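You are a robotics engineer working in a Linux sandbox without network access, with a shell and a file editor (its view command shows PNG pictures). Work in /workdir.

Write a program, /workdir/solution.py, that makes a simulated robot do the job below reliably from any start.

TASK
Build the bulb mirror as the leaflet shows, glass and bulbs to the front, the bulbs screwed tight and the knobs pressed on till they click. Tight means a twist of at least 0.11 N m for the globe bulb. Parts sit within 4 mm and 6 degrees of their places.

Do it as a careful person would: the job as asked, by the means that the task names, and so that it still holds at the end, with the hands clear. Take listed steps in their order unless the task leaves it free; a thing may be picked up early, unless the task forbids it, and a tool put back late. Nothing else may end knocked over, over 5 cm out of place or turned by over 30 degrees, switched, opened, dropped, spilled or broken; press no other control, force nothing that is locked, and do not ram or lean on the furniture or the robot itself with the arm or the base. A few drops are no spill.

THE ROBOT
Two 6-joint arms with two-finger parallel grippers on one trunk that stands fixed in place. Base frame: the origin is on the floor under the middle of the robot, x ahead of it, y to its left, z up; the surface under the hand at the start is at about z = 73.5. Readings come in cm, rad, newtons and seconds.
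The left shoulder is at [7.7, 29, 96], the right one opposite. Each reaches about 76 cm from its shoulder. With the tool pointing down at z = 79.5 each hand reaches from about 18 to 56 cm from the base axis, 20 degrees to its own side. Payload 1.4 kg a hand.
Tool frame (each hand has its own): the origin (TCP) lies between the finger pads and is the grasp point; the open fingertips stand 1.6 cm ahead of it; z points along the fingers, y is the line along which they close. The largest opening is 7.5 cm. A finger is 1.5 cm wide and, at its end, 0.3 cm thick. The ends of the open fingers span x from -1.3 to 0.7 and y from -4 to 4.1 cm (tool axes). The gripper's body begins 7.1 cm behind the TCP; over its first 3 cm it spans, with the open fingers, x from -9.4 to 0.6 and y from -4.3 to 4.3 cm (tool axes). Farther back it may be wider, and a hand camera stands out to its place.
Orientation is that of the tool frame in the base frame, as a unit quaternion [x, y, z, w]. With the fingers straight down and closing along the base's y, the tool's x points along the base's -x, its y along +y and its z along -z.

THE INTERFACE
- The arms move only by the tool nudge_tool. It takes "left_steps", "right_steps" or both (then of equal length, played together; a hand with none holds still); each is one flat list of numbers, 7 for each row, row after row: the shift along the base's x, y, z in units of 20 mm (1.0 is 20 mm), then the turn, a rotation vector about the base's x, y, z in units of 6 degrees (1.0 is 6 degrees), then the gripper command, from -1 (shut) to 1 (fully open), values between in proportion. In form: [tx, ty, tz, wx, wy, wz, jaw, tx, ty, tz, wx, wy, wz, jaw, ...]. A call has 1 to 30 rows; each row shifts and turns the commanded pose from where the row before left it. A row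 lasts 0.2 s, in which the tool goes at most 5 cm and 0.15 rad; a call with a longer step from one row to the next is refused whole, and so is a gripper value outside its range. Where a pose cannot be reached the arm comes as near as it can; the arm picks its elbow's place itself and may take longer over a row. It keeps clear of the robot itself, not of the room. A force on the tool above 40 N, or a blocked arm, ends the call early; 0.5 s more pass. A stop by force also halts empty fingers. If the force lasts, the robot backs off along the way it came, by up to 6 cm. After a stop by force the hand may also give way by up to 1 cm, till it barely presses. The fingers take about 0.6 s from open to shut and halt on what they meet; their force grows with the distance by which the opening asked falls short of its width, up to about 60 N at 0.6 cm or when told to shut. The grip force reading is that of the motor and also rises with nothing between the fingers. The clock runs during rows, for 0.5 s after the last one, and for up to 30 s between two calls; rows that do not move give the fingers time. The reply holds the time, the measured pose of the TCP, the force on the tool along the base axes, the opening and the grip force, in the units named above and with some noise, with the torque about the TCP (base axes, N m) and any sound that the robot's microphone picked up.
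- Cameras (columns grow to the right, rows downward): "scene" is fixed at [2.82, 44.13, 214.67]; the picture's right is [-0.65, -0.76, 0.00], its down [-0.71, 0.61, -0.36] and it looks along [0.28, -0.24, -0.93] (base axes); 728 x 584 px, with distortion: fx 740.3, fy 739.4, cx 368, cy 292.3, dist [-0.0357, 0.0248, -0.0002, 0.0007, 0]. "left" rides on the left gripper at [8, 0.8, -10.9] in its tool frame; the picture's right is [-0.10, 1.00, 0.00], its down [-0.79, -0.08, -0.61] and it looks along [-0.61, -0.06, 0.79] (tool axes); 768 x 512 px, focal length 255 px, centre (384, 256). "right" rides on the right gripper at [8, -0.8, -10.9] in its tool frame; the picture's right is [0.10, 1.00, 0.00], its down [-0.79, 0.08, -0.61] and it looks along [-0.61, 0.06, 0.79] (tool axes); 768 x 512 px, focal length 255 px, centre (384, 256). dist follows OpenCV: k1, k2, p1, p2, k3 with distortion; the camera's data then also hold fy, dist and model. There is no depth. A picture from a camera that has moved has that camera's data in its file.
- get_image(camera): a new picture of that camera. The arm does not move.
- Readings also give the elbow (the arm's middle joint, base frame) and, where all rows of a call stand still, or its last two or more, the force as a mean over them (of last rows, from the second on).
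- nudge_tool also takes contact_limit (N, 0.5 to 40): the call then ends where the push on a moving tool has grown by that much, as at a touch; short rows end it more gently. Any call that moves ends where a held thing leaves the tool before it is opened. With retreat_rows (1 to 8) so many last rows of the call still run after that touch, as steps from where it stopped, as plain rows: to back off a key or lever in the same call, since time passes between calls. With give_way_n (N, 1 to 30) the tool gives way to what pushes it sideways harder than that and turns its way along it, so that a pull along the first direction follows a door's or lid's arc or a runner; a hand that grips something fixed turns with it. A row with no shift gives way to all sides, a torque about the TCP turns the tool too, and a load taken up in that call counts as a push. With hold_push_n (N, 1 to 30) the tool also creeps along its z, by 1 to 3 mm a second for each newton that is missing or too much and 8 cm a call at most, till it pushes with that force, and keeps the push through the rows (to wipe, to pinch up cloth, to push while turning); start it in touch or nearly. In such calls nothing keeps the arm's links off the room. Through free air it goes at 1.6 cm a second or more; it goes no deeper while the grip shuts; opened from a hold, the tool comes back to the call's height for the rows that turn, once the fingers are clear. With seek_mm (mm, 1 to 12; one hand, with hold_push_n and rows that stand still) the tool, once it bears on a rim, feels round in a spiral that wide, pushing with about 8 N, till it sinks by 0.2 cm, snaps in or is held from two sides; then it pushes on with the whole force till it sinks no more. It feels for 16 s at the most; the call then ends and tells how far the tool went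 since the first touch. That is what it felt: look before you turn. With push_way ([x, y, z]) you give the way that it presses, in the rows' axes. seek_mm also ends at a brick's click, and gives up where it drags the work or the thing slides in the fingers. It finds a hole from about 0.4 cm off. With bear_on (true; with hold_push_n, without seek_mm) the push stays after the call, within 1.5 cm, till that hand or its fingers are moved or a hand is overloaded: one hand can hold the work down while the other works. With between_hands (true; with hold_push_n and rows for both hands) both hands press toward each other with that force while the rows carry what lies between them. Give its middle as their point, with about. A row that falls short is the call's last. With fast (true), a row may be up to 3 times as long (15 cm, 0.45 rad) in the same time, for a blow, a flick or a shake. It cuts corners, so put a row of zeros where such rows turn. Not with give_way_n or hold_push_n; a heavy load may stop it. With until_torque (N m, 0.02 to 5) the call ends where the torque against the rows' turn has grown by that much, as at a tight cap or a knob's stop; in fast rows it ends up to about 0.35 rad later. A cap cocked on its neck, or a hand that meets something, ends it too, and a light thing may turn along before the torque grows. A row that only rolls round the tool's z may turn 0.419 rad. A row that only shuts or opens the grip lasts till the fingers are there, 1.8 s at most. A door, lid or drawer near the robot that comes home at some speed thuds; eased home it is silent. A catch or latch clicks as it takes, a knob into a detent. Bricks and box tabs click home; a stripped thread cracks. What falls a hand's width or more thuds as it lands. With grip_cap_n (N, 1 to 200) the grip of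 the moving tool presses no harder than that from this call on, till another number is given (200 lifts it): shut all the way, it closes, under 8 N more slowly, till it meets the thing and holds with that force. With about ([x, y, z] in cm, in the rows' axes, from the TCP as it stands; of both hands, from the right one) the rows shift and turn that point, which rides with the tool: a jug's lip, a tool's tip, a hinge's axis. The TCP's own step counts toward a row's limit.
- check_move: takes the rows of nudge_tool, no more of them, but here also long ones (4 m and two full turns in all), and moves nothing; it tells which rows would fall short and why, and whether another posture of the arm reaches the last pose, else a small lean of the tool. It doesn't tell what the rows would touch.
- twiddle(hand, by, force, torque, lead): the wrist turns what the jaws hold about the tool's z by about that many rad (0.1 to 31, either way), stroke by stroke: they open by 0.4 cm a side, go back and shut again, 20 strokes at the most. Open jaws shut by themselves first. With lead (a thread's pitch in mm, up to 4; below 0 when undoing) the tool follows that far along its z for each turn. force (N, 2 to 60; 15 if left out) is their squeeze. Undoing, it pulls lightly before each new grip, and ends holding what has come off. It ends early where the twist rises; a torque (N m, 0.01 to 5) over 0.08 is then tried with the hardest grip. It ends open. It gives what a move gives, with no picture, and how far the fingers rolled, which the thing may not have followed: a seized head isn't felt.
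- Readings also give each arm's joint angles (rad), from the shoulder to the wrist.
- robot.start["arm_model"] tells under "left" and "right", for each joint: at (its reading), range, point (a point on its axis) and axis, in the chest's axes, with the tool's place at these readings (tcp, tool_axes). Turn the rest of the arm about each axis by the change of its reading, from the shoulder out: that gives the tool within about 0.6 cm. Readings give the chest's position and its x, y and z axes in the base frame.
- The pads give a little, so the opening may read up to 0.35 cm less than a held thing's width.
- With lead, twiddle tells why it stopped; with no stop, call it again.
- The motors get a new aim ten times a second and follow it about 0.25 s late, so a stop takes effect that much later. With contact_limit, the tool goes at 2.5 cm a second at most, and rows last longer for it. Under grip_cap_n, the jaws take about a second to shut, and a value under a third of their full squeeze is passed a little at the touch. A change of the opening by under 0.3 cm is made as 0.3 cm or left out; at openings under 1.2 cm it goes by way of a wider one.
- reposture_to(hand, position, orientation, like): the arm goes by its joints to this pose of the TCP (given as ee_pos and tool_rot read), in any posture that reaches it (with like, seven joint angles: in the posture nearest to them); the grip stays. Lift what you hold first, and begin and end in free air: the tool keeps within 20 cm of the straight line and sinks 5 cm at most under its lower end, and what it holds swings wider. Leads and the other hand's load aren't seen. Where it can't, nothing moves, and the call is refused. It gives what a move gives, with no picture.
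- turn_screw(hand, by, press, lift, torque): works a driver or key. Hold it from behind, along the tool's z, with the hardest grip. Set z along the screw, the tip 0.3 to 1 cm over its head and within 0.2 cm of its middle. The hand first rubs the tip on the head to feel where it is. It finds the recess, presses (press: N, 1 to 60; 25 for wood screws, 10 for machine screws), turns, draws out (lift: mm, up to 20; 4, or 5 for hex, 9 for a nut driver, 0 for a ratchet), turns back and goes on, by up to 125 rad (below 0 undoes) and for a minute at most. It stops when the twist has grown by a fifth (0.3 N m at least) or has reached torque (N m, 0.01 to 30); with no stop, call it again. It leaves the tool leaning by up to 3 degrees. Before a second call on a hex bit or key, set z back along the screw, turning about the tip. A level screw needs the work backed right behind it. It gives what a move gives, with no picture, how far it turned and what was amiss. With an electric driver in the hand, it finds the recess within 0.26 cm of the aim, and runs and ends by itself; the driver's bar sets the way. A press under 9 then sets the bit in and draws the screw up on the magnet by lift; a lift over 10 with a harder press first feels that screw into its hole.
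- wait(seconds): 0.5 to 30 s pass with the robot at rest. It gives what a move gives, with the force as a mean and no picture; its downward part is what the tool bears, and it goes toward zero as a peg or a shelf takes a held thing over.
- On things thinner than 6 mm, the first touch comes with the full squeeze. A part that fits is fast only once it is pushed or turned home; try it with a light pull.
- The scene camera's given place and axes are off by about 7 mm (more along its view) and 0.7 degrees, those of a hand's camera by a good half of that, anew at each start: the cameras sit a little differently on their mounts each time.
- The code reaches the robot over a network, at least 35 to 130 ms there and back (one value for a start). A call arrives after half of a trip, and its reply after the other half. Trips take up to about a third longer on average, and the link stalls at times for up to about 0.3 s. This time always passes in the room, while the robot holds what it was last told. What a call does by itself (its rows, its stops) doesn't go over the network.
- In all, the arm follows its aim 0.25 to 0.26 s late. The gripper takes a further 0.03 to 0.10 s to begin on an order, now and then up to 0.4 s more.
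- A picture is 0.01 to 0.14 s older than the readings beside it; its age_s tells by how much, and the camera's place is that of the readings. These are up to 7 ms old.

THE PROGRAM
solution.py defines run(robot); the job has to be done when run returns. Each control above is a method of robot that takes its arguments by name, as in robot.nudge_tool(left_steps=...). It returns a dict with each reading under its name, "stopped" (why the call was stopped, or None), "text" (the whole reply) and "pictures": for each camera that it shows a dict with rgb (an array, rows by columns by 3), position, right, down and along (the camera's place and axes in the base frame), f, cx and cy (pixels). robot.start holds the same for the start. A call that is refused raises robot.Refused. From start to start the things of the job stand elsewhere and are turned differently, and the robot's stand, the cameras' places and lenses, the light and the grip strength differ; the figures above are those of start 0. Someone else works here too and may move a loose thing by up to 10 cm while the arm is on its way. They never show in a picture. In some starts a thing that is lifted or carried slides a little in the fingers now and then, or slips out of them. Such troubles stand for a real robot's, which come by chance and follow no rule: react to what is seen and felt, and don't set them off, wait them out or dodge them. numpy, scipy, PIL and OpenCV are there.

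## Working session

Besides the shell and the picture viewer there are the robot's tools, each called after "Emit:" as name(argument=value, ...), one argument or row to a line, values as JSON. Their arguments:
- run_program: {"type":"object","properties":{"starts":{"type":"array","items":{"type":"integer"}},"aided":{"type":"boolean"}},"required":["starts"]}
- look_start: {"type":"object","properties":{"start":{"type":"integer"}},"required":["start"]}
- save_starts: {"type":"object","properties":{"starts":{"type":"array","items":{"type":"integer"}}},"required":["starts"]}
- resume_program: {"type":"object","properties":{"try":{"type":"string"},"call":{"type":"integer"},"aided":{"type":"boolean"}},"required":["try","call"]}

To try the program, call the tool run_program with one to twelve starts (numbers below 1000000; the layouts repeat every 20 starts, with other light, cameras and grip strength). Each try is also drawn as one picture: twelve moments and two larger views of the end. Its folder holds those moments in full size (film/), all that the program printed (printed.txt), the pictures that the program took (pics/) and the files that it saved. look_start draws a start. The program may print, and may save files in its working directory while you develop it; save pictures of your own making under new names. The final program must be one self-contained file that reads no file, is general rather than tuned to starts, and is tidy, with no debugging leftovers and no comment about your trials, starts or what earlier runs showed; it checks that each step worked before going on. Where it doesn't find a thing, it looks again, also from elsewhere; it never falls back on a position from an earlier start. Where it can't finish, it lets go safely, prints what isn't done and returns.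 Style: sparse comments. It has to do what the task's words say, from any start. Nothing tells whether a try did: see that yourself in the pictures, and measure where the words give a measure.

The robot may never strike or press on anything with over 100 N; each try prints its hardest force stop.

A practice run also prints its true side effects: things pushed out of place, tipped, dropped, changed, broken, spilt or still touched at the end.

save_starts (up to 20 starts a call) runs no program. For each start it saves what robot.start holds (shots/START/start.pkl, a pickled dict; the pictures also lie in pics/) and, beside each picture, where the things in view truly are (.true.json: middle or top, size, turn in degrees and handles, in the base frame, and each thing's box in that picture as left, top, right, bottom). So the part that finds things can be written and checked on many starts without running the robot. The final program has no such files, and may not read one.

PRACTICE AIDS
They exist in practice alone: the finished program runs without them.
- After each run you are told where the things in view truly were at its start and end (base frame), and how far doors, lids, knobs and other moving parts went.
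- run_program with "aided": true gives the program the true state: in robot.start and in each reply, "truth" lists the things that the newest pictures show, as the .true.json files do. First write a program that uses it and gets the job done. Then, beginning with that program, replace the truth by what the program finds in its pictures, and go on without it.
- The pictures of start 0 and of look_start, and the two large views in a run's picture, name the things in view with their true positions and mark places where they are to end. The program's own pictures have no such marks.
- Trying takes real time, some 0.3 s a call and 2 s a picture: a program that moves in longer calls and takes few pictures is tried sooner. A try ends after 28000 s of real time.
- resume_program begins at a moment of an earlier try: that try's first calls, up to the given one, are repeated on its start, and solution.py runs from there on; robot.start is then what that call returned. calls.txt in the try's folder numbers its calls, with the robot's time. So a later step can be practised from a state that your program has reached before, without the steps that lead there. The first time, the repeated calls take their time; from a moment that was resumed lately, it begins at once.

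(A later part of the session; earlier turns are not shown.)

View /workdir/v/a.png

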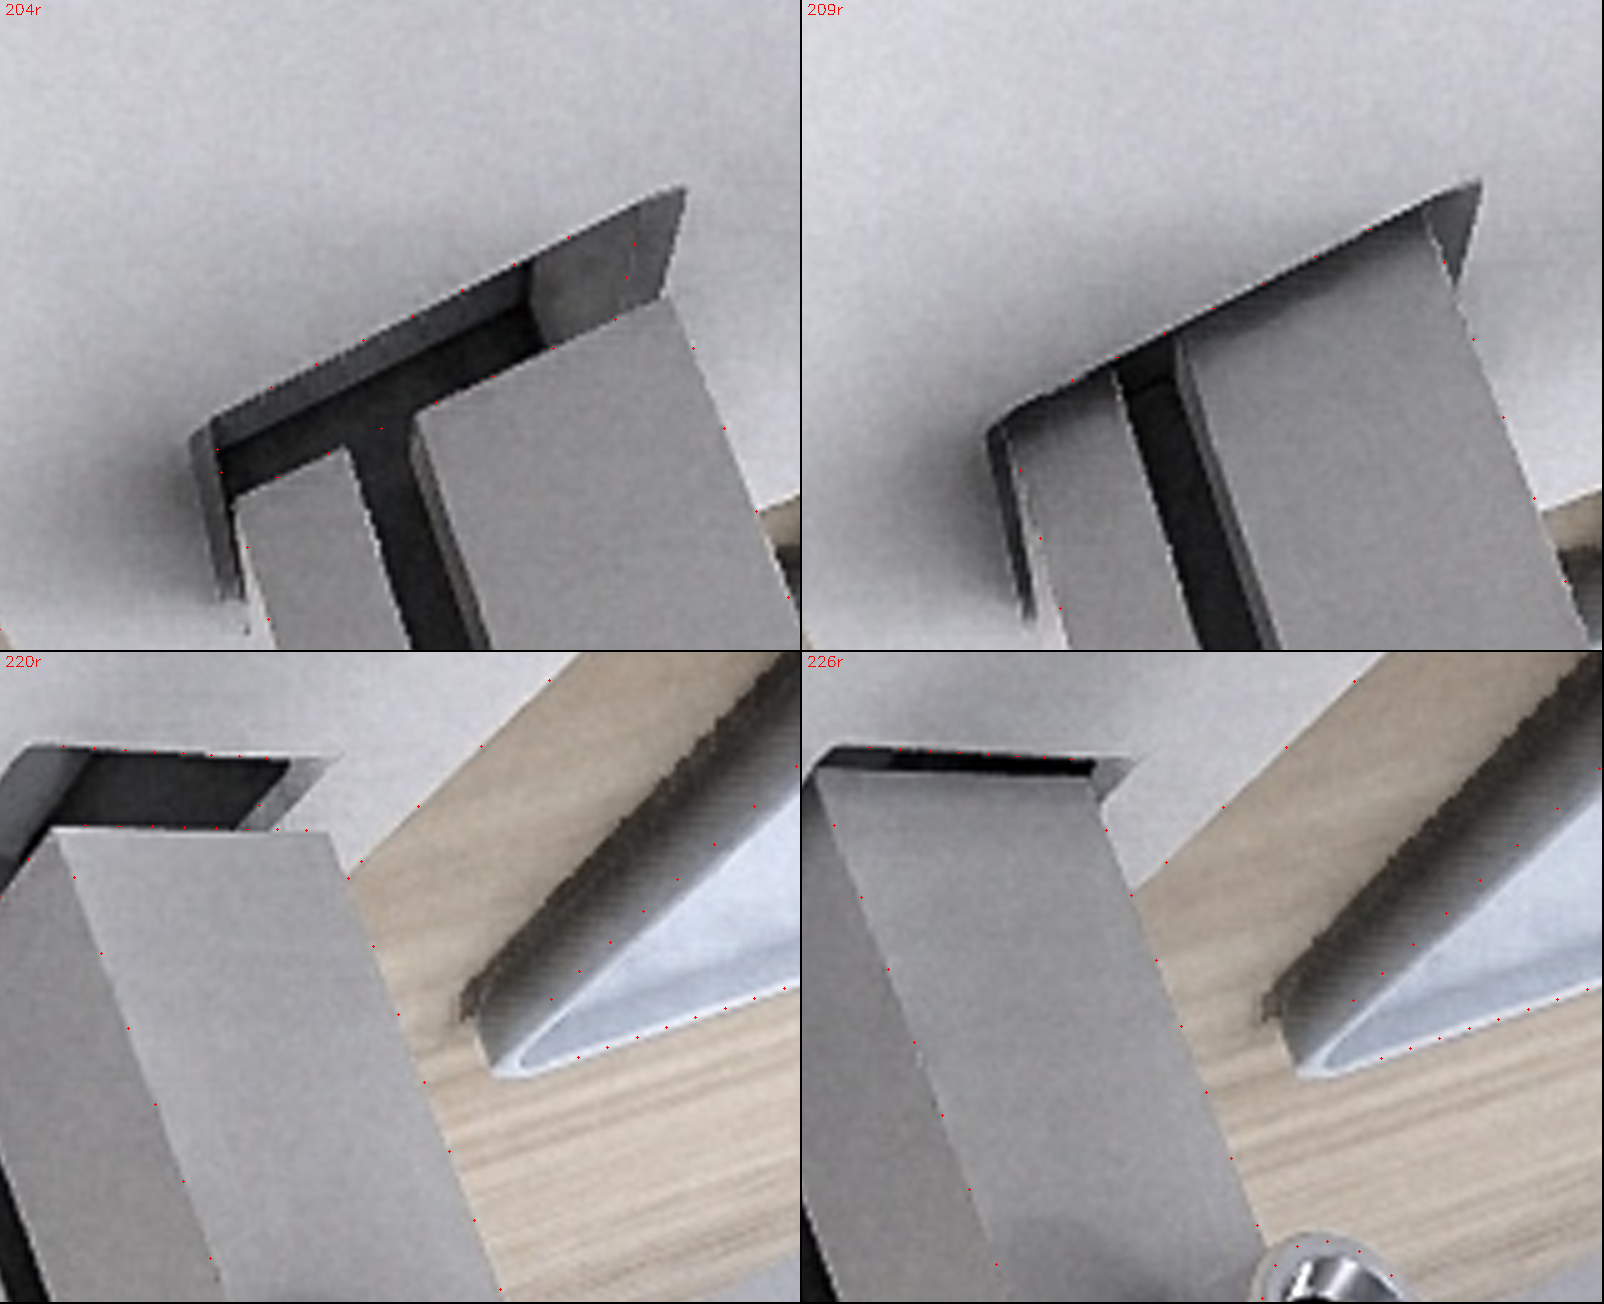

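```bash
cd /workdir; for r in 67 73; do echo == $r; grep -E "^(near|press|TROUBLE|SEAT)" runs/028_start$r/log.txt | awk '/SEAT 2/{exit} {print}' | sed 's/sd \[[^]]*\]//; s/gap 3...//' | cut -c1-110 | awk '/^near/{n=$0; next} {if(n)print n; n=""; print}' | head -60; done
```

```text
== 67
SEAT 0 post left
near 116 d [-0.04 -0.05  2.44] [-0.1 -0.3  0.7]  F [-1.62  0.99 -1.8 ] 
press 117 d [ 0.01 -0.    2.16] [ 0.3 -0.1  0.6]  F [-0.47  0.82 -0.3 ]  1.5
press 118 d [0.18 0.2  2.07] [ 0.4 -0.5 -0.1]  F [ 1.23 -7.59  6.62]  8.4
pressed 120 d [0.06 0.29 2.24] [ 0.6  0.1 -0.4]  F [ 0.   -4.2   1.81] 
near 134 d [-0.04 -0.03  2.42] [0.1 0.5 0.1]  F [-0.09  0.05 -0.4 ] 
press 135 d [ 0.03 -0.1   2.05] [-0.2  0.3  0.2]  F [-0.74 -0.96 -0.6 ]  -0.2
press 136 d [-0.03 -0.04  1.61] [-0.3  0.3  0. ]  F [ 0.7  -2.3   0.81]  1.2
press 137 d [-0.03 -0.01  1.23] [ 0.   0.4 -0.3]  F [-0.18  0.1   0.8 ]  1.2
press 138 d [ 0.05 -0.01  0.46] [ 0.   0.5 -0.5]  F [-0.03 -0.89  1.  ]  1.4
press 139 d [-0.01 -0.04  0.21] [-0.1  0.4 -0.5]  F [ 1.11 -1.95  0.1 ]  0.5
press 140 d [ 0.13  0.05 -0.03] [ 0.  -0.6 -0.2]  F [ 0.74 -5.6   5.31]  5.7
press 141 d [ 0.13  0.16 -0.05] [ 0.6 -1.  -0.3]  F [ 0.77 -9.13  7.92]  8.3
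pressed 143 d [0.1  0.07 0.01] [-0.1 -0.9 -0.2]  F [-0.91 -3.82  0.01] 
SEAT 1 post left
near 168 d [-0.05 -0.06  2.42] [ 0.2 -0.4  0.1]  F [ 0.03 -0.36 -2.6 ] 
press 169 d [ 0.06 -0.01  2.16] [-0.  -0.8 -0.2]  F [ 0.52 -0.51  1.2 ]  3.8
press 170 d [-0.16  0.19  2.12] [ 0.6 -0.1 -0.3]  F [ 0.25 -0.59  0.6 ]  3.2
press 171 d [-0.15  0.29  2.06] [ 0.9  0.4 -0.4]  F [ 0.55 -0.87  2.6 ]  5.2
pressed 173 d [-0.04  0.28  2.  ] [ 0.8 -0.  -0.3]  F [-0.17 -1.16  0.1 ] 
near 185 d [ 0.03 -0.08  2.48] [-0.2 -0.3  0.1]  F [ 0.33  0.39 -0.9 ] 
press 186 d [-0.04  0.05  2.15] [ 0.4 -0.2  0.3]  F [ 0.68  0.2  -0.4 ]  0.5
press 187 d [-0.09 -0.11  1.8 ] [ 0.   0.3 -0. ]  F [ 1.  -1.1 -0.2]  0.7
press 188 d [0.   0.12 1.75] [ 0.1  0.5 -0.6]  F [-0.29 -0.75  0.1 ]  1.0
press 189 d [-0.1   0.3   1.75] [ 0.8  1.3 -0.9]  F [-0.19  1.13  2.  ]  2.9
press 190 d [-0.14  0.28  1.7 ] [ 0.7  1.3 -0.7]  F [-0.62  0.33  1.5 ]  2.4
press 191 d [-0.21  0.22  1.7 ] [ 0.5  1.  -0.4]  F [0.58 1.28 2.3 ]  3.2
press 192 d [-0.14  0.2   1.64] [ 0.5  1.1 -0.3]  F [-0.19 -0.34  6.2 ]  7.1
pressed 194 d [-0.23  0.21  1.94] [ 0.6  2.2 -0.6]  F [-0.21 -0.8  -1.2 ] 
near 206 d [-0.07  0.04  2.56] [0.2 0.  0. ]  F [-0.64 -0.56 -1.8 ] 
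press 207 d [ 0.11 -0.04  2.23] [-0.1 -0.3  0. ]  F [ 0.09 -0.05  0.3 ]  2.1
press 208 d [0.08 0.03 1.82] [-0.1 -0.4 -0.1]  F [ 1.   -0.88 -0.4 ]  1.4
press 209 d [0.04 0.11 1.58] [0.2 0.1 0. ]  F [-0.12  0.41  0.7 ]  2.5
press 210 d [-0.11  0.22  1.52] [0.4 0.2 0.1]  F [ 2.08 -0.56  2.2 ]  4.0
press 211 d [-0.15  0.23  1.5 ] [0.5 0.2 0.2]  F [ 1.37 -0.62  3.2 ]  5.0
press 212 d [-0.2   0.21  1.52] [ 0.5  0.7 -0.2]  F [-0.43  1.94  0.4 ]  2.2
press 213 d [-0.22  0.21  1.49] [ 0.6  0.9 -0.4]  F [ 0.13 -0.18  4.7 ]  6.5
press 214 d [-0.15  0.13  1.49] [ 0.4  0.9 -0.3]  F [-1.78  0.28  3.  ]  4.8
press 215 d [-0.21  0.05  1.46] [ 0.3  0.8 -0. ]  F [-0.68  1.05  3.1 ]  4.9
press 216 d [-0.19  0.06  1.46] [ 0.2  0.6 -0.1]  F [ 1.78 -3.22  7.1 ]  8.9
pressed 218 d [-0.24 -0.29  1.55] [ 0.3  1.1 -0.5]  F [-0.25  0.59 -2.1 ] 
near 230 d [-0.04 -0.02  2.42] [-0.1 -0.   0.2]  F [-1.32 -0.77 -2.1 ] 
press 231 d [0.03 0.04 2.25] [0.1 0.2 0.2]  F [ 0.1   0.18 -0.6 ]  1.5
press 232 d [-0.07  0.19  2.08] [0.3 0.3 0.2]  F [ 1.42 -0.54  0.4 ]  2.5
press 233 d [-0.12  0.24  2.07] [0.6 0.5 0. ]  F [ 0.78 -0.87  1.9 ]  4.0
pressed 235 d [ 0.23 -0.2   2.24] [ 0.4 -0.6 -0.4]  F [ 0.02  0.67 -2.2 ] 
TROUBLE 237 Failed('the post does not go in') fit < fill < <lambda>
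near 248 d [ 0.02 -0.01  2.49] [ 0.3 -0.  -0. ]  F [ 1.05 -0.79 -0.5 ] 
press 249 d [0.08 0.03 2.23] [-0.1 -0.6 -0.1]  F [-0.36 -1.51 -0.3 ]  0.2
press 250 d [-0.07  0.28  2.15] [ 0.8  0.4 -0.3]  F [-0.89  0.03  1.  ]  1.5
press 251 d [-0.18  0.17  2.12] [ 0.7  0.2 -0.3]  F [1.23 0.81 1.3 ]  1.8
press 252 d [-0.18  0.19  2.12] [ 0.6  0.  -0.2]  F [0.11 0.85 3.9 ]  4.4
pressed 254 d [-0.13  0.3   2.38] [ 0.6  0.3 -0.3]  F [-1.27  1.02 -2.6 ] 
near 267 d [0.03 0.03 2.46] [ 0.1 -0.4  0.1]  F [-0.24 -0.66  0.1 ] 
press 268 d [-0.04 -0.03  2.16] [ 0.1 -0.5  0.2]  F [ 1.18  0.73 -0.9 ]  -1.0
press 269 d [-0.07  0.03  1.86] [ 0.2 -0.3  0.2]  F [ 1.2  -1.78 -0.4 ]  -0.5
press 270 d [-0.04  0.07  1.86] [ 0.5 -0.1 -0.2]  F [ 1.08 -4.32  3.  ]  2.9
press 271 d [-0.09  0.16  1.85] [ 0.9  0.5 -0.3]  F [-0.08 -4.38  4.8 ]  4.7
pressed 273 d [-0.06  0.13  2.03] [ 0.4  0.8 -0.7]  F [-0.85  0.12  0.6 ] 
near 285 d [-0.06 -0.03  2.48] [ 0.   0.3 -0.1]  F [-0.45 -0.21 -0.2 ] 
== 73
SEAT 0 post left
near 87 d [-0.02 -0.02  2.51] [-0.2 -0.3 -0.2]  F [-0.24 -0.34 -0.6 ] 
press 88 d [ 0.07 -0.02  2.19] [ 0.1 -0.4 -0.2]  F [-0.39  0.45 -0.3 ]  0.3
press 89 d [-0.01  0.11  1.94] [ 0.1 -0.4 -0.1]  F [ 0.39 -1.37  0.5 ]  1.1
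press 90 d [0.09 0.41 1.91] [ 1.1 -0.8 -0.1]  F [-0.55 -1.66  0.  ]  0.6
press 91 d [0.05 0.33 1.96] [ 0.8 -0.6 -0.1]  F [ 0.56  0.88 -1.6 ]  -1.0
press 92 d [0.04 0.19 1.92] [ 0.6 -0.5 -0.2]  F [0.81 1.36 0.2 ]  0.8
press 93 d [0.1  0.23 1.9 ] [ 0.5 -0.4 -0.2]  F [-0.59 -2.22  3.4 ]  4.0
pressed 95 d [0.07 0.3  1.95] [ 1.  -0.5  0.3]  F [0.24 0.34 0.4 ] 
near 107 d [-0.   -0.04  2.51] [ 0.   0.5 -0.4]  F [-1.22 -1.19 -0.2 ] 
press 108 d [ 0.14 -0.01  2.11] [-0.3 -0.3 -0.1]  F [-1.49 -1.95 -0.6 ]  -0.4
press 109 d [-0.09 -0.01  1.84] [-0.1 -0.4  0.2]  F [ 1.02 -0.57 -0.1 ]  0.1
press 110 d [-0.02  0.11  1.55] [ 0.3 -0.5  0.3]  F [-1.04 -3.68  3.9 ]  4.1
press 111 d [-0.08  0.21  1.45] [ 0.7 -0.6  0.6]  F [-0.76 -4.62  3.4 ]  3.6
press 112 d [-0.07  0.3   1.48] [ 0.7 -0.5  0.5]  F [-2.65 -5.34  3.4 ]  3.6
press 113 d [-0.1   0.13  1.27] [ 0.3 -0.4  0.4]  F [-0.99  1.92  1.1 ]  1.3
press 114 d [0.   0.14 0.62] [ 0.3 -0.4  0.3]  F [-1.04  1.21  1.4 ]  1.6
press 115 d [0.04 0.12 0.47] [ 0.4 -0.4  0.1]  F [-1.53  1.32  0.9 ]  1.1
press 116 d [0.03 0.13 0.38] [ 0.3 -0.3  0.2]  F [-1.4   1.17  0.7 ]  0.9
press 117 d [0.05 0.1  0.13] [ 0.4 -0.3  0.1]  F [-1.98  1.07  1.2 ]  1.4
press 118 d [0.04 0.1  0.06] [ 0.3 -0.3 -0.1]  F [-0.2   1.15  1.5 ]  1.7
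press 119 d [ 0.07  0.22 -0.02] [ 0.8 -0.4 -0. ]  F [-0.86 -3.13  4.8 ]  5.0
press 120 d [ 0.08  0.22 -0.1 ] [ 0.4 -0.2  0.1]  F [-1.3   0.59  2.  ]  2.2
press 121 d [-0.03  0.1  -0.22] [ 0.2 -0.  -0.1]  F [1.94 3.26 2.5 ]  2.7
press 122 d [-0.02  0.16 -0.26] [ 0.4 -0.1 -0.1]  F [-0.44 -5.28  9.5 ]  9.7
pressed 124 d [ 0.13  0.31 -0.08] [ 0.8 -0.2  0.2]  F [ 0.33  0.69 -3.1 ] 
SEAT 1 post left
near 149 d [ 0.01 -0.07  2.42] [-0.   0.5  0.1]  F [-0.5  0.1 -1.8] 
press 150 d [-0.06  0.12  2.2 ] [0.2 0.5 0.1]  F [-0.3  -0.27  0.1 ]  1.9
press 151 d [-0.09  0.26  2.17] [0.8 0.7 0.1]  F [0.03 0.42 0.5 ]  2.3
press 152 d [-0.    0.27  2.15] [ 0.6  0.8 -0. ]  F [ 0.6  -0.68  2.  ]  3.8
press 153 d [-0.05  0.26  2.14] [0.6 0.8 0.1]  F [ 0.42 -0.17  2.4 ]  4.2
pressed 155 d [-0.09  0.38  2.23] [ 0.8  0.8 -0.2]  F [ 0.49  1.1  -1.5 ] 
near 166 d [-0.09 -0.02  2.49] [0.2 0.3 0.1]  F [ 0.14 -1.21  0.4 ] 
press 167 d [-0.03  0.07  2.45] [ 0.4 -0.2  0.4]  F [-0.04 -5.39  3.89]  3.5
press 168 d [0.06 0.36 2.45] [ 1.2 -0.3  0.4]  F [ 1.62 -7.27  4.38]  4.0
press 169 d [-0.06  0.35  2.42] [0.9 0.2 0.2]  F [ 0.58 -2.02  0.79]  0.4
press 170 d [0.12 0.04 2.12] [-0.   0.2 -0.4]  F [-0.04  1.71 -1.2 ]  -1.6
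press 171 d [0.11 0.05 1.91] [-0.   0.3 -0.2]  F [0.57 1.17 0.5 ]  0.1
press 172 d [0.04 0.03 1.5 ] [ 0.   0.3 -0.3]  F [0.9  1.85 0.9 ]  0.5
press 173 d [0.06 0.02 1.28] [ 0.   0.2 -0.1]  F [0.88 1.57 0.2 ]  -0.2
press 174 d [0.08 0.03 0.5 ] [-0.1  0.  -0.2]  F [3.26 1.14 0.89]  0.5
press 175 d [0.08 0.06 0.26] [ 0.4 -0.  -0.2]  F [ 2.13 -3.61  4.28]  3.9
press 176 d [0.09 0.18 0.26] [ 0.9  0.  -0.3]  F [ 3.03 -6.44  7.07]  6.7
press 177 d [0.02 0.23 0.22] [ 0.8 -0.1 -0.2]  F [ 3.11 -5.02  4.88]  4.5
press 178 d [-0.07  0.16  0.21] [ 0.3 -0.2 -0.1]  F [ 2.43 -3.35  4.18]  3.8
press 179 d [-0.09  0.19  0.16] [0.5 0.1 0. ]  F [ 1.73 -7.99  9.38]  9.0
pressed 181 d [0.04 0.34 0.42] [ 1.   0.  -0.4]  F [-0.75  2.82 -2.79] 
near 193 d [0.04 0.04 2.5 ] [0.3 0.1 0. ]  F [ 0.3 -0.8 -0.3] 
press 194 d [0.03 0.07 2.26] [ 0.4 -0.   0. ]  F [ 1.05 -7.08  3.19]  3.5
press 195 d [-0.01  0.16  2.23] [ 0.8 -0.2 -0. ]  F [ 0.92 -6.94  4.49]  4.8
pressed 197 d [0.08 0.07 2.1 ] [ 0.1 -0.4 -0.1]  F [ 0.52 -3.01  1.59] 
near 208 d [-0.01 -0.07  2.34] [ 0.1 -0.2  0.1]  F [-0.78 -0.02 -0.3 ] 
press 209 d [-0.02  0.07  2.09] [ 0.3 -0.3  0.1]  F [ 0.84 -5.66  3.89]  4.2
pressed 211 d [0.16 0.19 2.2 ] [ 0.4 -0.6 -0.6]  F [ 0.43 -5.35  2.59] 
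TROUBLE 213 Failed('the post does not go in') fit < fill < <lambda>
SEAT 1 post left
near 244 d [ 0.01 -0.07  2.45] [-0.3 -0.   0.3]  F [-0.74 -0.51  0.3 ] 
press 245 d [0.03 0.13 2.27] [ 0.5 -0.1  0.5]  F [-0.15 -0.13  0.3 ]  -0.0
press 246 d [0.2  0.21 2.17] [ 0.7 -0.2  0. ]  F [ 1.86 -5.81  4.38]  4.1
```

```bash
cd /workdir; grep -E "^(near|press|TROUBLE|SEAT)" runs/028_start63/log.txt | awk '/SEAT 3/{p=1} /SEAT 4/{exit} p{print}' | sed 's/sd \[[^]]*\]//; s/gap 3...//' | cut -c1-110 | awk '/^near/{n=$0; next} {if(n)print n; n=""; print}' | head -60; for r in runs/028_*; do echo $r $(awk '/^SEAT/{if(k)printf "%s:%d ",k,n; k=substr($3,1,2); n=0} /checkpoint lined up/{n++} END{printf "%s:%d",k,n}' $r/log.txt); done
```

```text
SEAT 3 rail left
near 263 d [ 0.05 -0.01  5.08] [-0.1  0.4 -0.2]  F [ 2.66 -0.9  -3.  ] 
press 264 d [0.04 0.   4.87] [ 0.1 -0.4 -0.3]  F [ 0.6  -0.88 -0.4 ]  2.6
press 265 d [-0.12  0.07  4.66] [ 0.  -0.7  0.1]  F [-1.36 -0.47 -1.3 ]  1.7
press 266 d [-0.08  0.12  4.24] [0.1 0.3 0.4]  F [ 0.28 -0.9  -1.8 ]  1.2
press 267 d [-0.19 -0.02  3.93] [-0.2  0.4  0.5]  F [ 0.24  0.14 -1.2 ]  1.8
press 268 d [0.02 0.06 1.19] [-0.2  0.1  0. ]  F [-1.25 -0.81 -0.6 ]  2.4
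press 269 d [0.08 0.02 1.02] [ 0.7 -0.1 -0.1]  F [-0.79 -1.03  0.8 ]  3.8
press 270 d [ 0.1  -0.01  1.  ] [ 0.7 -0.3 -0.1]  F [ 0.8  -0.11  6.5 ]  9.5
pressed 272 d [0.08 0.11 1.09] [ 1.2 -0.8 -0.8]  F [-0.   -0.41 -1.1 ] 
near 286 d [-0.02  0.01  5.25] [ 0.1 -0.2  0.4]  F [-2.21 -0.56 -0.9 ] 
press 287 d [-0.05 -0.03  4.8 ] [-0.1  0.7 -0.2]  F [ 0.08  0.29 -1.  ]  -0.1
press 288 d [-0.01 -0.01  4.52] [-0.2 -0.3 -0.3]  F [-0.39 -0.72 -0.9 ]  0.0
press 289 d [-0.   -0.02  4.19] [-0.1  0.2  0.2]  F [-1.85 -0.35  0.  ]  0.9
press 290 d [-0.   -0.03  3.78] [0.4 0.1 0.4]  F [-0.46 -0.19 -0.4 ]  0.5
press 291 d [ 0.01 -0.07  1.18] [ 0.1 -0.4 -0.2]  F [-0.38  0.51 -0.6 ]  0.3
press 292 d [ 0.06 -0.03  0.94] [ 0.3 -0.9 -0.3]  F [-2.92 -1.31  2.9 ]  3.8
press 293 d [-0.    0.01  0.91] [ 0.8 -1.   0.3]  F [-0.59 -0.67  4.7 ]  5.6
press 294 d [0.1  0.01 0.87] [ 0.1  0.1 -0.2]  F [ 0.12 -0.34  4.4 ]  5.3
press 295 d [0.08 0.04 0.85] [ 0.1  0.2 -0.2]  F [0.75 0.12 7.6 ]  8.5
pressed 297 d [0.02 0.09 0.93] [ 0.3  0.2 -0.7]  F [ 3.4   0.77 -0.8 ] 
near 311 d [-0.01 -0.02  5.18] [-0.   0.2 -0. ]  F [-1.69 -0.9  -1.3 ] 
press 312 d [ 0.06 -0.04  4.95] [0.  0.1 0. ]  F [-0.83 -0.66 -0.4 ]  0.9
press 313 d [-0.   -0.09  4.65] [ 0.2 -0.3 -0.1]  F [ 0.33 -0.98 -0.3 ]  1.0
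press 314 d [ 0.07 -0.12  4.49] [ 0.7 -1.3 -0.1]  F [-1.48 -0.84  0.2 ]  1.5
press 315 d [0.09 0.07 4.46] [ 0.3 -1.3  0.3]  F [-0.5  -0.52  2.6 ]  3.9
press 316 d [ 0.03 -0.01  4.38] [ 0.5 -1.6  0.1]  F [-0.09  0.63  4.5 ]  5.8
press 317 d [ 0.07 -0.02  4.29] [ 0.6 -1.6 -0.3]  F [0.02 0.1  4.4 ]  5.7
press 318 d [0.01 0.05 4.32] [ 0.6 -1.6 -0.2]  F [-0.59 -1.01  5.1 ]  6.4
press 319 d [0.02 0.04 4.3 ] [ 0.4 -1.  -0.2]  F [-0.15  0.84  6.5 ]  7.8
pressed 321 d [-0.06  0.07  4.5 ] [ 0.5 -1.8 -0.5]  F [ 0.4   0.54 -1.5 ] 
near 336 d [-0.    0.    5.13] [ 0.3 -0.6  0.2]  F [-1.44 -0.65 -1.1 ] 
press 337 d [ 0.   -0.05  4.84] [ 0.   0.  -0.2]  F [ 0.42 -0.48 -1.6 ]  -0.5
press 338 d [0.04 0.03 4.65] [ 0.2 -0.2 -0.4]  F [-0.11 -0.59  0.  ]  1.1
press 339 d [-0.02  0.1   4.53] [ 0.4 -0.7  0.1]  F [-1.42 -0.55  0.1 ]  1.2
press 340 d [-0.04  0.08  4.38] [ 0.2 -1.6  0.3]  F [ 0.39 -0.07  1.5 ]  2.6
press 341 d [-0.06  0.04  4.37] [ 0.5 -1.3  0.3]  F [-0.59  0.11  5.  ]  6.1
press 342 d [ 0.04 -0.01  4.37] [ 0.6 -1.2 -0.1]  F [1.76 0.19 3.3 ]  4.4
press 343 d [0.03 0.02 4.35] [ 0.5 -1.  -0. ]  F [1.55 1.24 4.4 ]  5.5
press 344 d [-0.    0.03  4.37] [ 0.4 -0.7 -0. ]  F [0.92 0.03 5.2 ]  6.3
press 345 d [ 0.04 -0.02  4.27] [ 0.4 -0.8 -0.1]  F [1.01 1.64 6.9 ]  8.0
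pressed 347 d [0.15 0.02 4.52] [ 0.5 -1.6 -0.9]  F [ 0.81  1.07 -1.  ] 
TROUBLE 349 Failed('the rail does not go in') fit < fill < <lambda>
near 363 d [ 0.11 -0.05  5.1 ] [ 0.   0.8 -0.2]  F [-2.54 -0.25  0.3 ] 
press 364 d [-0.    0.04  4.78] [ 0.2 -0.3  0. ]  F [-0.58 -0.06 -0.8 ]  -1.1
press 365 d [-0.09  0.03  4.42] [ 0.  -0.4 -0.1]  F [-0.02  0.67 -0.9 ]  -1.2
press 366 d [-0.    0.03  4.08] [-0.2  0.2 -0. ]  F [-2.16  0.34 -1.2 ]  -1.5
press 367 d [-0.14  0.07  3.86] [-0.1  0.1 -0.1]  F [-0.45  0.21  0.4 ]  0.1
press 368 d [-0.09  0.05  1.28] [-0.2  0.6  0.1]  F [-2.59 -0.34 -0.6 ]  -0.9
press 369 d [0.02 0.02 0.55] [ 0.1 -0.1 -0. ]  F [-1.79  0.17 -1.1 ]  -1.4
press 370 d [ 0.01 -0.01  0.13] [ 0.1  0.3 -0. ]  F [-0.31  0.04 -0.7 ]  -1.0
press 371 d [ 0.01  0.   -0.05] [0.1 0.1 0.1]  F [-2.66 -0.75  3.  ]  2.7
press 372 d [ 0.03 -0.02 -0.08] [ 0.1 -0.   0.1]  F [-2.    1.15  4.6 ]  4.3
press 373 d [ 0.02 -0.01 -0.13] [ 0.2 -0.   0.1]  F [-2.16  0.34  6.5 ]  6.2
press 374 d [ 0.01 -0.02 -0.11] [0.1 0.  0. ]  F [-0.15  0.62  8.  ]  7.7
pressed 376 d [0.   0.02 0.17] [ 0.6 -0.9  0.3]  F [ 0.63 -0.3  -0.9 ] 
runs/028_start60 po:2 po:1 pa:1 ra:2 fi:1 fi:1 kn:3 kn:1 bu:1 bu:1 bu:4 bu:1 bu:1 bu:1
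runs/028_start62 po:4 po:7 po:2 pa:1 ra:2 fi:1 fi:1 kn:2 kn:1 bu:1 bu:1 bu:1 bu:1 bu:1 bu:1
runs/028_start63 po:1 po:1 pa:1 ra:5 fi:1 fi:1 kn:2 kn:1 bu:1 bu:1 bu:1 bu:1 bu:1 bu:1
runs/028_start64 po:2 po:1 pa:1 ra:1 fi:1 fi:1 kn:1 kn:1 bu:1 bu:1 bu:1 bu:1 bu:1 bu:1
runs/028_start65 po:1 po:1 pa:1 ra:2 fi:1 fi:1 kn:1 kn:1 bu:2 bu:1 bu:1 bu:1 bu:0
runs/028_start66 po:2 po:2
runs/028_start67 po:2 po:9 pa:1
runs/028_start69 po:1 po:1 pa:1 ra:1 fi:1 fi:1 kn:4 kn:1 bu:1 bu:1 bu:1 bu:1 bu:1 bu:1
runs/028_start70 po:0 po:4 po:2 pa:1 ra:1 fi:1 fi:1 kn:1 kn:1 bu:1 bu:0
runs/028_start72 po:1 po:1 pa:1 ra:0
runs/028_start73 po:2 po:4 po:2 pa:1 ra:1 fi:1 fi:1 kn:1 kn:1 bu:1 bu:1 bu:1 bu:1 bu:1 bu:1
runs/028_start76 po:2 po:1 pa:1 ra:1 fi:1 fi:1 kn:1 kn:3 bu:1 bu:1 bu:1 bu:1 bu:1 bu:1
```

```bash
cd /workdir; for r in 69 76 60; do echo == $r; grep -E "^(near|press|bear|TROUBLE|SEAT)" runs/028_start$r/log.txt | awk '/SEAT 6/{p=1} /SEAT 8/{exit} p{print}' | sed 's/sd \[[^]]*\]//; s/gap 2...//' | cut -c1-100 | awk '/^near/{n=$0; next} {if(n)print n; n=""; print}' | head -48; done; cat dev/xg.py; sed -n 1,80p dev/dbg.py
```

```text
== 69
SEAT 6 knob left
near 406 d [0.03 0.03 1.36] [ 0.3  0.3 -0.2]  F [-0.13  0.18  0.3 ] gap 2.4
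press 407 d [-0.06 -0.22  1.13] [-0.3  0.2 -0.2]  F [ 0.09  0.18 -0.4 ] -0.7
press 408 d [ 0.07 -0.06  0.95] [-0.1 -0.  -0.1]  F [-0.87 -1.45  1.91] 1.6
press 409 d [-0.03 -0.    0.88] [-0.2  0.1 -0.2]  F [ 1.21 -3.07  8.51] 8.2
pressed 410 d [-0.12 -0.05  0.86] [-0.3  0.1 -0.2]  F [ 3.73  1.1  -1.41] gap 2.4
near 424 d [0.02 0.05 1.61] [ 0.5 -0.4  0.1]  F [ 2.31  1.38 -0.91] gap 2.4
press 425 d [ 0.   -0.07  1.35] [ 0.4 -0.1  0. ]  F [-1.81 -1.08  0.51] 1.4
press 426 d [ 0.06 -0.03  1.04] [ 0.4 -0.1  0.1]  F [-1.94 -1.12  1.41] 2.3
press 427 d [-0.06  0.07  0.99] [0.8 0.3 0. ]  F [ 0.47 -1.46  5.01] 5.9
pressed 428 d [-0.13  0.06  0.95] [1.1 0.3 0. ]  F [1.4  0.51 1.  ] gap 2.4
near 440 d [-0.01 -0.01  1.35] [-0.2  0.   0. ]  F [ 1.44  0.37 -1.2 ] gap 2.4
press 441 d [-0.02  0.02  1.09] [ 0.1 -0.5 -0.2]  F [ 0.94 -0.15  0.6 ] 1.8
press 442 d [0.05 0.05 1.01] [-0.4  0.4 -0.3]  F [-0.39 -1.59  3.21] 4.4
pressed 443 d [-0.02  0.01  0.97] [-0.6  0.7 -0.5]  F [ 1.57  0.42 -0.4 ] gap 2.4
near 460 d [ 0.07 -0.02  1.62] [ 0.   0.4 -0.1]  F [-2.15 -0.23  0.1 ] gap 2.4
press 461 d [ 0.06 -0.04  1.23] [0.2 0.4 0. ]  F [-1.12 -0.2   0.4 ] 0.3
press 462 d [-0.15  0.07  0.87] [1.  0.2 0.1]  F [ 1.61 -0.16  0.4 ] 0.3
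press 463 d [-0.03  0.01  0.6 ] [-0.1  0.1  0.2]  F [0.46 0.66 0.4 ] 0.3
press 464 d [ 0.03 -0.06  0.33] [-0.1 -0.3  0.2]  F [-0.04  0.36  0.2 ] 0.1
press 465 d [-0.08  0.02  0.18] [ 0.2 -0.4  0.3]  F [-0.31 -2.06  6.21] 6.1
bear [-0.13 -0.12 -0.28] [-1.3 -0.4 12.1]
pressed 467 d [-0.02 -0.1   0.06] [-0.1  0.1  0.1]  F [-1.19  1.18 -1.51] gap 2.4
SEAT 7 knob left
near 490 d [-0.1  -0.06  1.37] [-0.3 -0.1  0.2]  F [ 0.06 -1.38  1.11] gap 2.4
press 491 d [-0.04 -0.01  0.91] [-0.2 -0.   0.3]  F [-2.34 -0.8   1.7 ] 0.6
press 492 d [-0.08  0.01  0.62] [-0.3 -0.2  0.3]  F [-0.31  0.28  0.9 ] -0.2
press 493 d [-0.06  0.01  0.21] [ 0.1 -0.5  0.2]  F [0.58 0.05 3.2 ] 2.1
press 494 d [-0.09  0.02  0.16] [ 0.1 -0.2  0.3]  F [-3.71 -2.1   3.21] 2.1
press 495 d [-0.17  0.15  0.12] [0.7 0.6 0.4]  F [-4.11 -2.21  7.21] 6.1
bear [-0.21  0.06 -0.3 ] [ 0.8 -1.9 13.8]
pressed 497 d [-0.24  0.11  0.02] [0.8 0.9 0.3]  F [-1.41 -1.4   0.31] gap 2.4
== 76
SEAT 6 knob right
near 377 d [0.06 0.02 1.41] [-0.  -0.6  0.6]  F [ 0.3 -0.2 -0.2] 
press 378 d [-0.07  0.06  1.21] [ 0.1 -0.4  0.6]  F [2.7  0.31 1.2 ]  1.4
press 379 d [-0.02  0.01  0.99] [ 0.2 -0.4  0.7]  F [-0.7  0.1  0.5]  0.7
press 380 d [0.   0.01 0.61] [ 0.2 -0.5  0.7]  F [ 2.   -0.19  0.7 ]  0.9
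press 381 d [ 0.  -0.   0.3] [ 0.2 -0.7  0.7]  F [ 2.2  -0.79  2.1 ]  2.3
press 382 d [0.02 0.06 0.28] [ 0.6 -0.9  1. ]  F [-0.8 -0.4  3.2]  3.4
bear [-0.    0.11 -0.24] [-0.4 -2.3  9.3]
bear [ 0.02  0.06 -0.49] [ 1.7  3.9 15.3]
pressed 385 d [-0.02  0.07  0.16] [ 1.6 -1.2  1.7]  F [-2.61  1.79  1.7 ] 
SEAT 7 knob right
near 428 d [0.01 0.02 1.36] [0.1 0.  0. ]  F [0.8  0.11 0.1 ] 
press 429 d [0.   0.06 1.18] [ 0.5 -0.5  0.4]  F [ 0.41 -1.2   2.3 ]  2.2
press 430 d [-0.1   0.05  1.09] [ 0.5 -0.5  0.6]  F [-1.11  0.4   5.3 ]  5.2
pressed 431 d [-0.06  0.09  1.13] [ 0.4 -0.8  0.4]  F [ 1.61 -0.89  0.9 ] 
near 441 d [-0.05  0.06  1.53] [ 0.   0.2 -0.1]  F [1.3  0.11 0.  ] 
press 442 d [0.02 0.03 1.22] [-0.   0.1 -0.2]  F [-1.21  0.49  2.1 ]  2.1
press 443 d [0.06 0.19 1.1 ] [ 0.4 -0.3 -0.1]  F [ 0.11 -2.    5.2 ]  5.2
pressed 444 d [0.04 0.22 1.04] [ 0.3 -0.3 -0.2]  F [ 0.  -0.8  0.7] 
near 455 d [ 0.05 -0.04  1.32] [ 0.3 -0.4  0.6]  F [-1.3   0.49 -1.6 ] 
press 456 d [0.06 0.   1.3 ] [ 0.5 -0.4  0.8]  F [1.7  0.11 0.4 ]  2.0
press 457 d [-0.12  0.01  0.92] [ 0.  -0.3  0.6]  F [ 0.4  0.2 -0.3]  1.3
press 458 d [-0.06  0.03  0.49] [-0.1  0.1  0.4]  F [0.9  0.21 1.2 ]  2.8
press 459 d [-0.05  0.04  0.42] [-0.2 -0.3  0.4]  F [ 0.3 -0.2  5.1]  6.7
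bear [-0.07 -0.02 -0.19] [-2.9  1.3 11.1]
bear [-0.01 -0.02 -0.47] [-2.   1.4 16.9]
pressed 462 d [-0.09 -0.03  0.28] [-0.  -0.6  0.9]  F [-2.5   0.58 -0.4 ] 
== 60
SEAT 6 knob left
near 418 d [-0.12  0.01  1.38] [0.1 0.  0.5]  F [-0.33 -0.39  0.  ] 
press 419 d [ 0.11 -0.01  1.19] [ 0.3 -0.4  0.4]  F [0.51 0.52 1.1 ]  1.1
press 420 d [ 0.05 -0.1   0.89] [ 0.1  0.3 -0.5]  F [ 0.57 -1.23  2.3 ]  2.3
press 421 d [ 0.02 -0.12  0.8 ] [ 0.2  0.9 -1. ]  F [-0.39 -4.58  8.71]  8.7
pressed 422 d [-0.09  0.03  0.86] [ 0.4  0.7 -0.8]  F [2.97 0.41 1.1 ] 
near 435 d [0.05 0.09 1.43] [ 0.2 -0.8  0.5]  F [ 3.01  0.26 -1.1 ] 
press 436 d [-0.04 -0.01  1.2 ] [ 0.1 -0.5  0.3]  F [-1.15 -0.62  0.5 ]  1.6
press 437 d [-0.08 -0.01  1.08] [0.1 0.1 0.3]  F [-1.92 -1.78  5.2 ]  6.3
pressed 438 d [-0.04 -0.05  1.08] [ 0.1 -0.   0.2]  F [ 1.84  0.   -0.8 ] 
near 456 d [-0.01 -0.03  1.51] [ 0.1  0.  -0.2]  F [-2.35 -0.51  0.5 ] 
press 457 d [0.12 0.07 1.31] [-0.1  0.2 -0. ]  F [-1.76 -1.08  0.6 ]  0.1
press 458 d [-0.   -0.06  0.95] [-0.   0.3  0.2]  F [-0.1  -0.17  1.5 ]  1.0
press 459 d [-0.04 -0.01  0.48] [ 0.4 -0.4  0.3]  F [ 0.41 -0.69  0.2 ]  -0.3
press 460 d [-0.06 -0.03  0.16] [ 0.4 -0.3  0.3]  F [-1.47 -1.58  1.1 ]  0.6
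press 461 d [-0.17  0.03  0.11] [0.5 0.3 0.1]  F [-1.61 -4.25  7.81]  7.3
bear [-0.04 -0.09 -0.22] [ 1.7 -1.8 14.1]
bear [-0.06 -0.12 -0.37] [-2.   0.2 19.8]
pressed 464 d [-0.04 -0.07 -0.01] [0.9 0.5 0.4]  F [-1.71 -0.18  1.3 ] 
SEAT 7 knob left
near 490 d [-0.02  0.03  1.35] [ 0.1 -0.3  0.4]  F [ 2.04  1.61 -0.1 ] 
press 491 d [ 0.08 -0.03  1.04] [ 0.  -0.4  0.3]  F [-1.28  0.38  1.3 ]  1.4
press 492 d [-0.01 -0.04  0.83] [ 0.2 -0.1  0.1]  F [-0.32  0.87  1.4 ]  1.5
press 493 d [ 0.   -0.07  0.4 ] [ 0.2 -0.1  0.1]  F [-3.33 -0.43  0.1 ]  0.2
press 494 d [ 0.   -0.05  0.19] [ 0.2 -0.2  0.2]  F [-0.69 -0.41  3.3 ]  3.4
bear [-0.23  0.09 -0.2 ] [-1.3 -0.7 11.2]
bear [-0.27  0.11 -0.39] [ 0.5 -0.5 17.2]
pressed 497 d [-0.13 -0.16  0.06] [-0.4  0.5 -0.2]  F [-0.72  1.77 -2.31] 
LIMIT=2400
@guarded
def run(robot):
    s=restore(robot,'024_start5',513); s.bumps=0; s.assemble(); s.stand_down(); print('DONE',[x.kind for x in s.seats if not x.done],s.reply['time_s'],round(time.time()-s.robot.t0))
import pickle,time,os
np.set_printoptions(precision=2,suppress=True,linewidth=200)
class Spy:
    """Counts calls and keeps the truth."""
    def __init__(s,robot):
        s.robot=robot; s.start=robot.start; s.Refused=robot.Refused; s.calls=0; s.pics=0; s.truth={}; s.note(robot.start); s.t0=time.time(); watchdog(s)
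    def note(s,r):
        s.last=r.get('truth') or []
        for t in s.last: s.truth[(t['name'],round(t['centre'][0]),round(t['centre'][1]))]=t
    def __getattr__(s,name):
        f=getattr(s.robot,name)
        def call(**k):
            r=f(**k); s.calls+=1; s.note(r)
            with open('log.pkl','ab') as o: pickle.dump((s.calls,name,k,{a:b for a,b in r.items() if a not in('pictures','truth')}),o)
            if name!='get_image':
                ex=[l for l in r['text'].split('\n') if l and not l.startswith(('time_s','left_','right_','chest','left joints','right joints','stops so far','hardest press','stopped in row'))]
                if ex or r['stopped']: print(f'   !{s.calls}',(r['stopped'] or '')[:90],' | '.join(ex)[:400])
            return r
        return call
def snap(rig,view,tag=''):
    s=rig.robot; s.pics+=1; b=rig.belief
    cv2.imwrite(f'p{s.calls:04d}.jpg',view.rgb[:,:,::-1],[1,97])
    P=b.P; b.P=None; blob=pickle.dumps((b,b.arms.index(view.arm),P.astype(np.float32) if os.environ.get('FULL') else None)); b.P=P
    open(f'p{s.calls:04d}.pkl','wb').write(blob)
def brief(m): return ' '.join(f"{t.kind[:2]}{x.score:.2f}/{x.surprise:.0f}/{x.doubt:.0f}" for t,x in m.items())
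import sys,types,__main__
class Pk(pickle.Pickler):
    def reducer_override(s,o):
        if isinstance(o,type) and globals().get(o.__name__) is o and o.__module__==__name__: return (eval,('__import__("sys").DEVG["%s"]'%o.__name__,))
        return NotImplemented
    def persistent_id(s,o):
        if isinstance(o,Shape):
            return next((k for k in SHAPES if SHAPES[k] is o),'knob')
        if isinstance(o,(Spy,View)): return 'none'
class Un(pickle.Unpickler):
    def persistent_load(s,k): return SHAPES.get(k)
sys.DEVG=globals()
def dump(o,f): Pk(open(f,'wb')).dump(o)
def load(f): return Un(open(f,'rb')).load()
def snap(rig,view):
    s=rig.robot; s.pics+=1; b=rig.belief
    cv2.imwrite(f'p{s.calls:04d}.jpg',view.rgb[:,:,::-1],[1,97])
    P=b.P; b.P=np.diag(P).copy(); dump((b,view.arm,s.last),f'p{s.calls:04d}.pkl'); b.P=P
def checkpoint(rig,tag=''):
    r=rig.reply; rig.reply=None; dump((rig,rig.robot.calls),f'c{rig.robot.calls:04d}.pkl'); rig.reply=r; print('checkpoint',tag,rig.robot.calls,'t',r['time_s'])
def restore(robot,run,call):
    rig,n=load(f'/workdir/runs/{run}/c{call:04d}.pkl'); rig.robot=Spy(robot); rig.robot.calls=n; rig.reply=robot.start; rig.sounds=[]
    for a in rig.belief.arms:
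        off=norm(forward(a.side,a.q)[:3,3]-robot.start[a.name+'_ee_pos']); print('resume off',off); assert off<0.4
    return rig

def calls(run):
    f=open(__import__('glob').glob(f'/workdir/runs/{run}*')[0]+'/log.pkl','rb'); L=[]
    while 1:
        try: L.append(pickle.load(f))
        except EOFError: return L
import faulthandler,threading
LIMIT=1500
def watchdog(spy):
    def loop():
        last,t=-1,time.time()
        while 1:
            time.sleep(5)
            if spy.calls!=last: last,t=spy.calls,time.time()
            if time.time()-t>300 or time.time()-spy.t0>LIMIT:
                print('WATCHDOG',spy.calls,flush=True); faulthandler.dump_traceback(open('hang.txt','w')); os._exit(3)
    threading.Thread(target=loop,daemon=True).start()
def at_picture(run,check,call,errors=True):
    """The rig of a checkpoint with the arms as they stood at a later picture."""
    run=__import__('glob').glob(f'/workdir/runs/{run}*')[0]
    s,n=load(f'{run}/c{check:04d}.pkl'); b,a,tr=load(f'{run}/p{call:04d}.pkl'); arm=s.belief.arms[b.arms.index(a)]
    for x,y in zip(s.belief.arms,b.arms):
        x.age(abs(x.q-y.q).max()); x.q,x.gap,x.way,x.cached=y.q,y.gap,y.way,None
    return s,View(arm,cv2.imread(f'{run}/p{call:04d}.jpg')[:,:,::-1].copy())
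def rig_at(run,call):
    """The rig of the last checkpoint with the belief of the last picture up to a call."""
    import glob; run=glob.glob(f'/workdir/runs/{run}*')[0]
    last=lambda k: max(n for n in (int(f[-8:-4]) for f in glob.glob(f'{run}/{k}[0-9]*.pkl')) if n<=call)
    s,n=load(f'{run}/c{last("c"):04d}.pkl'); b,a,tr=load(f'{run}/p{last("p"):04d}.pkl')
    old=s.belief.things+s.belief.arms; m=dict(zip(b.things+b.arms,old))
```

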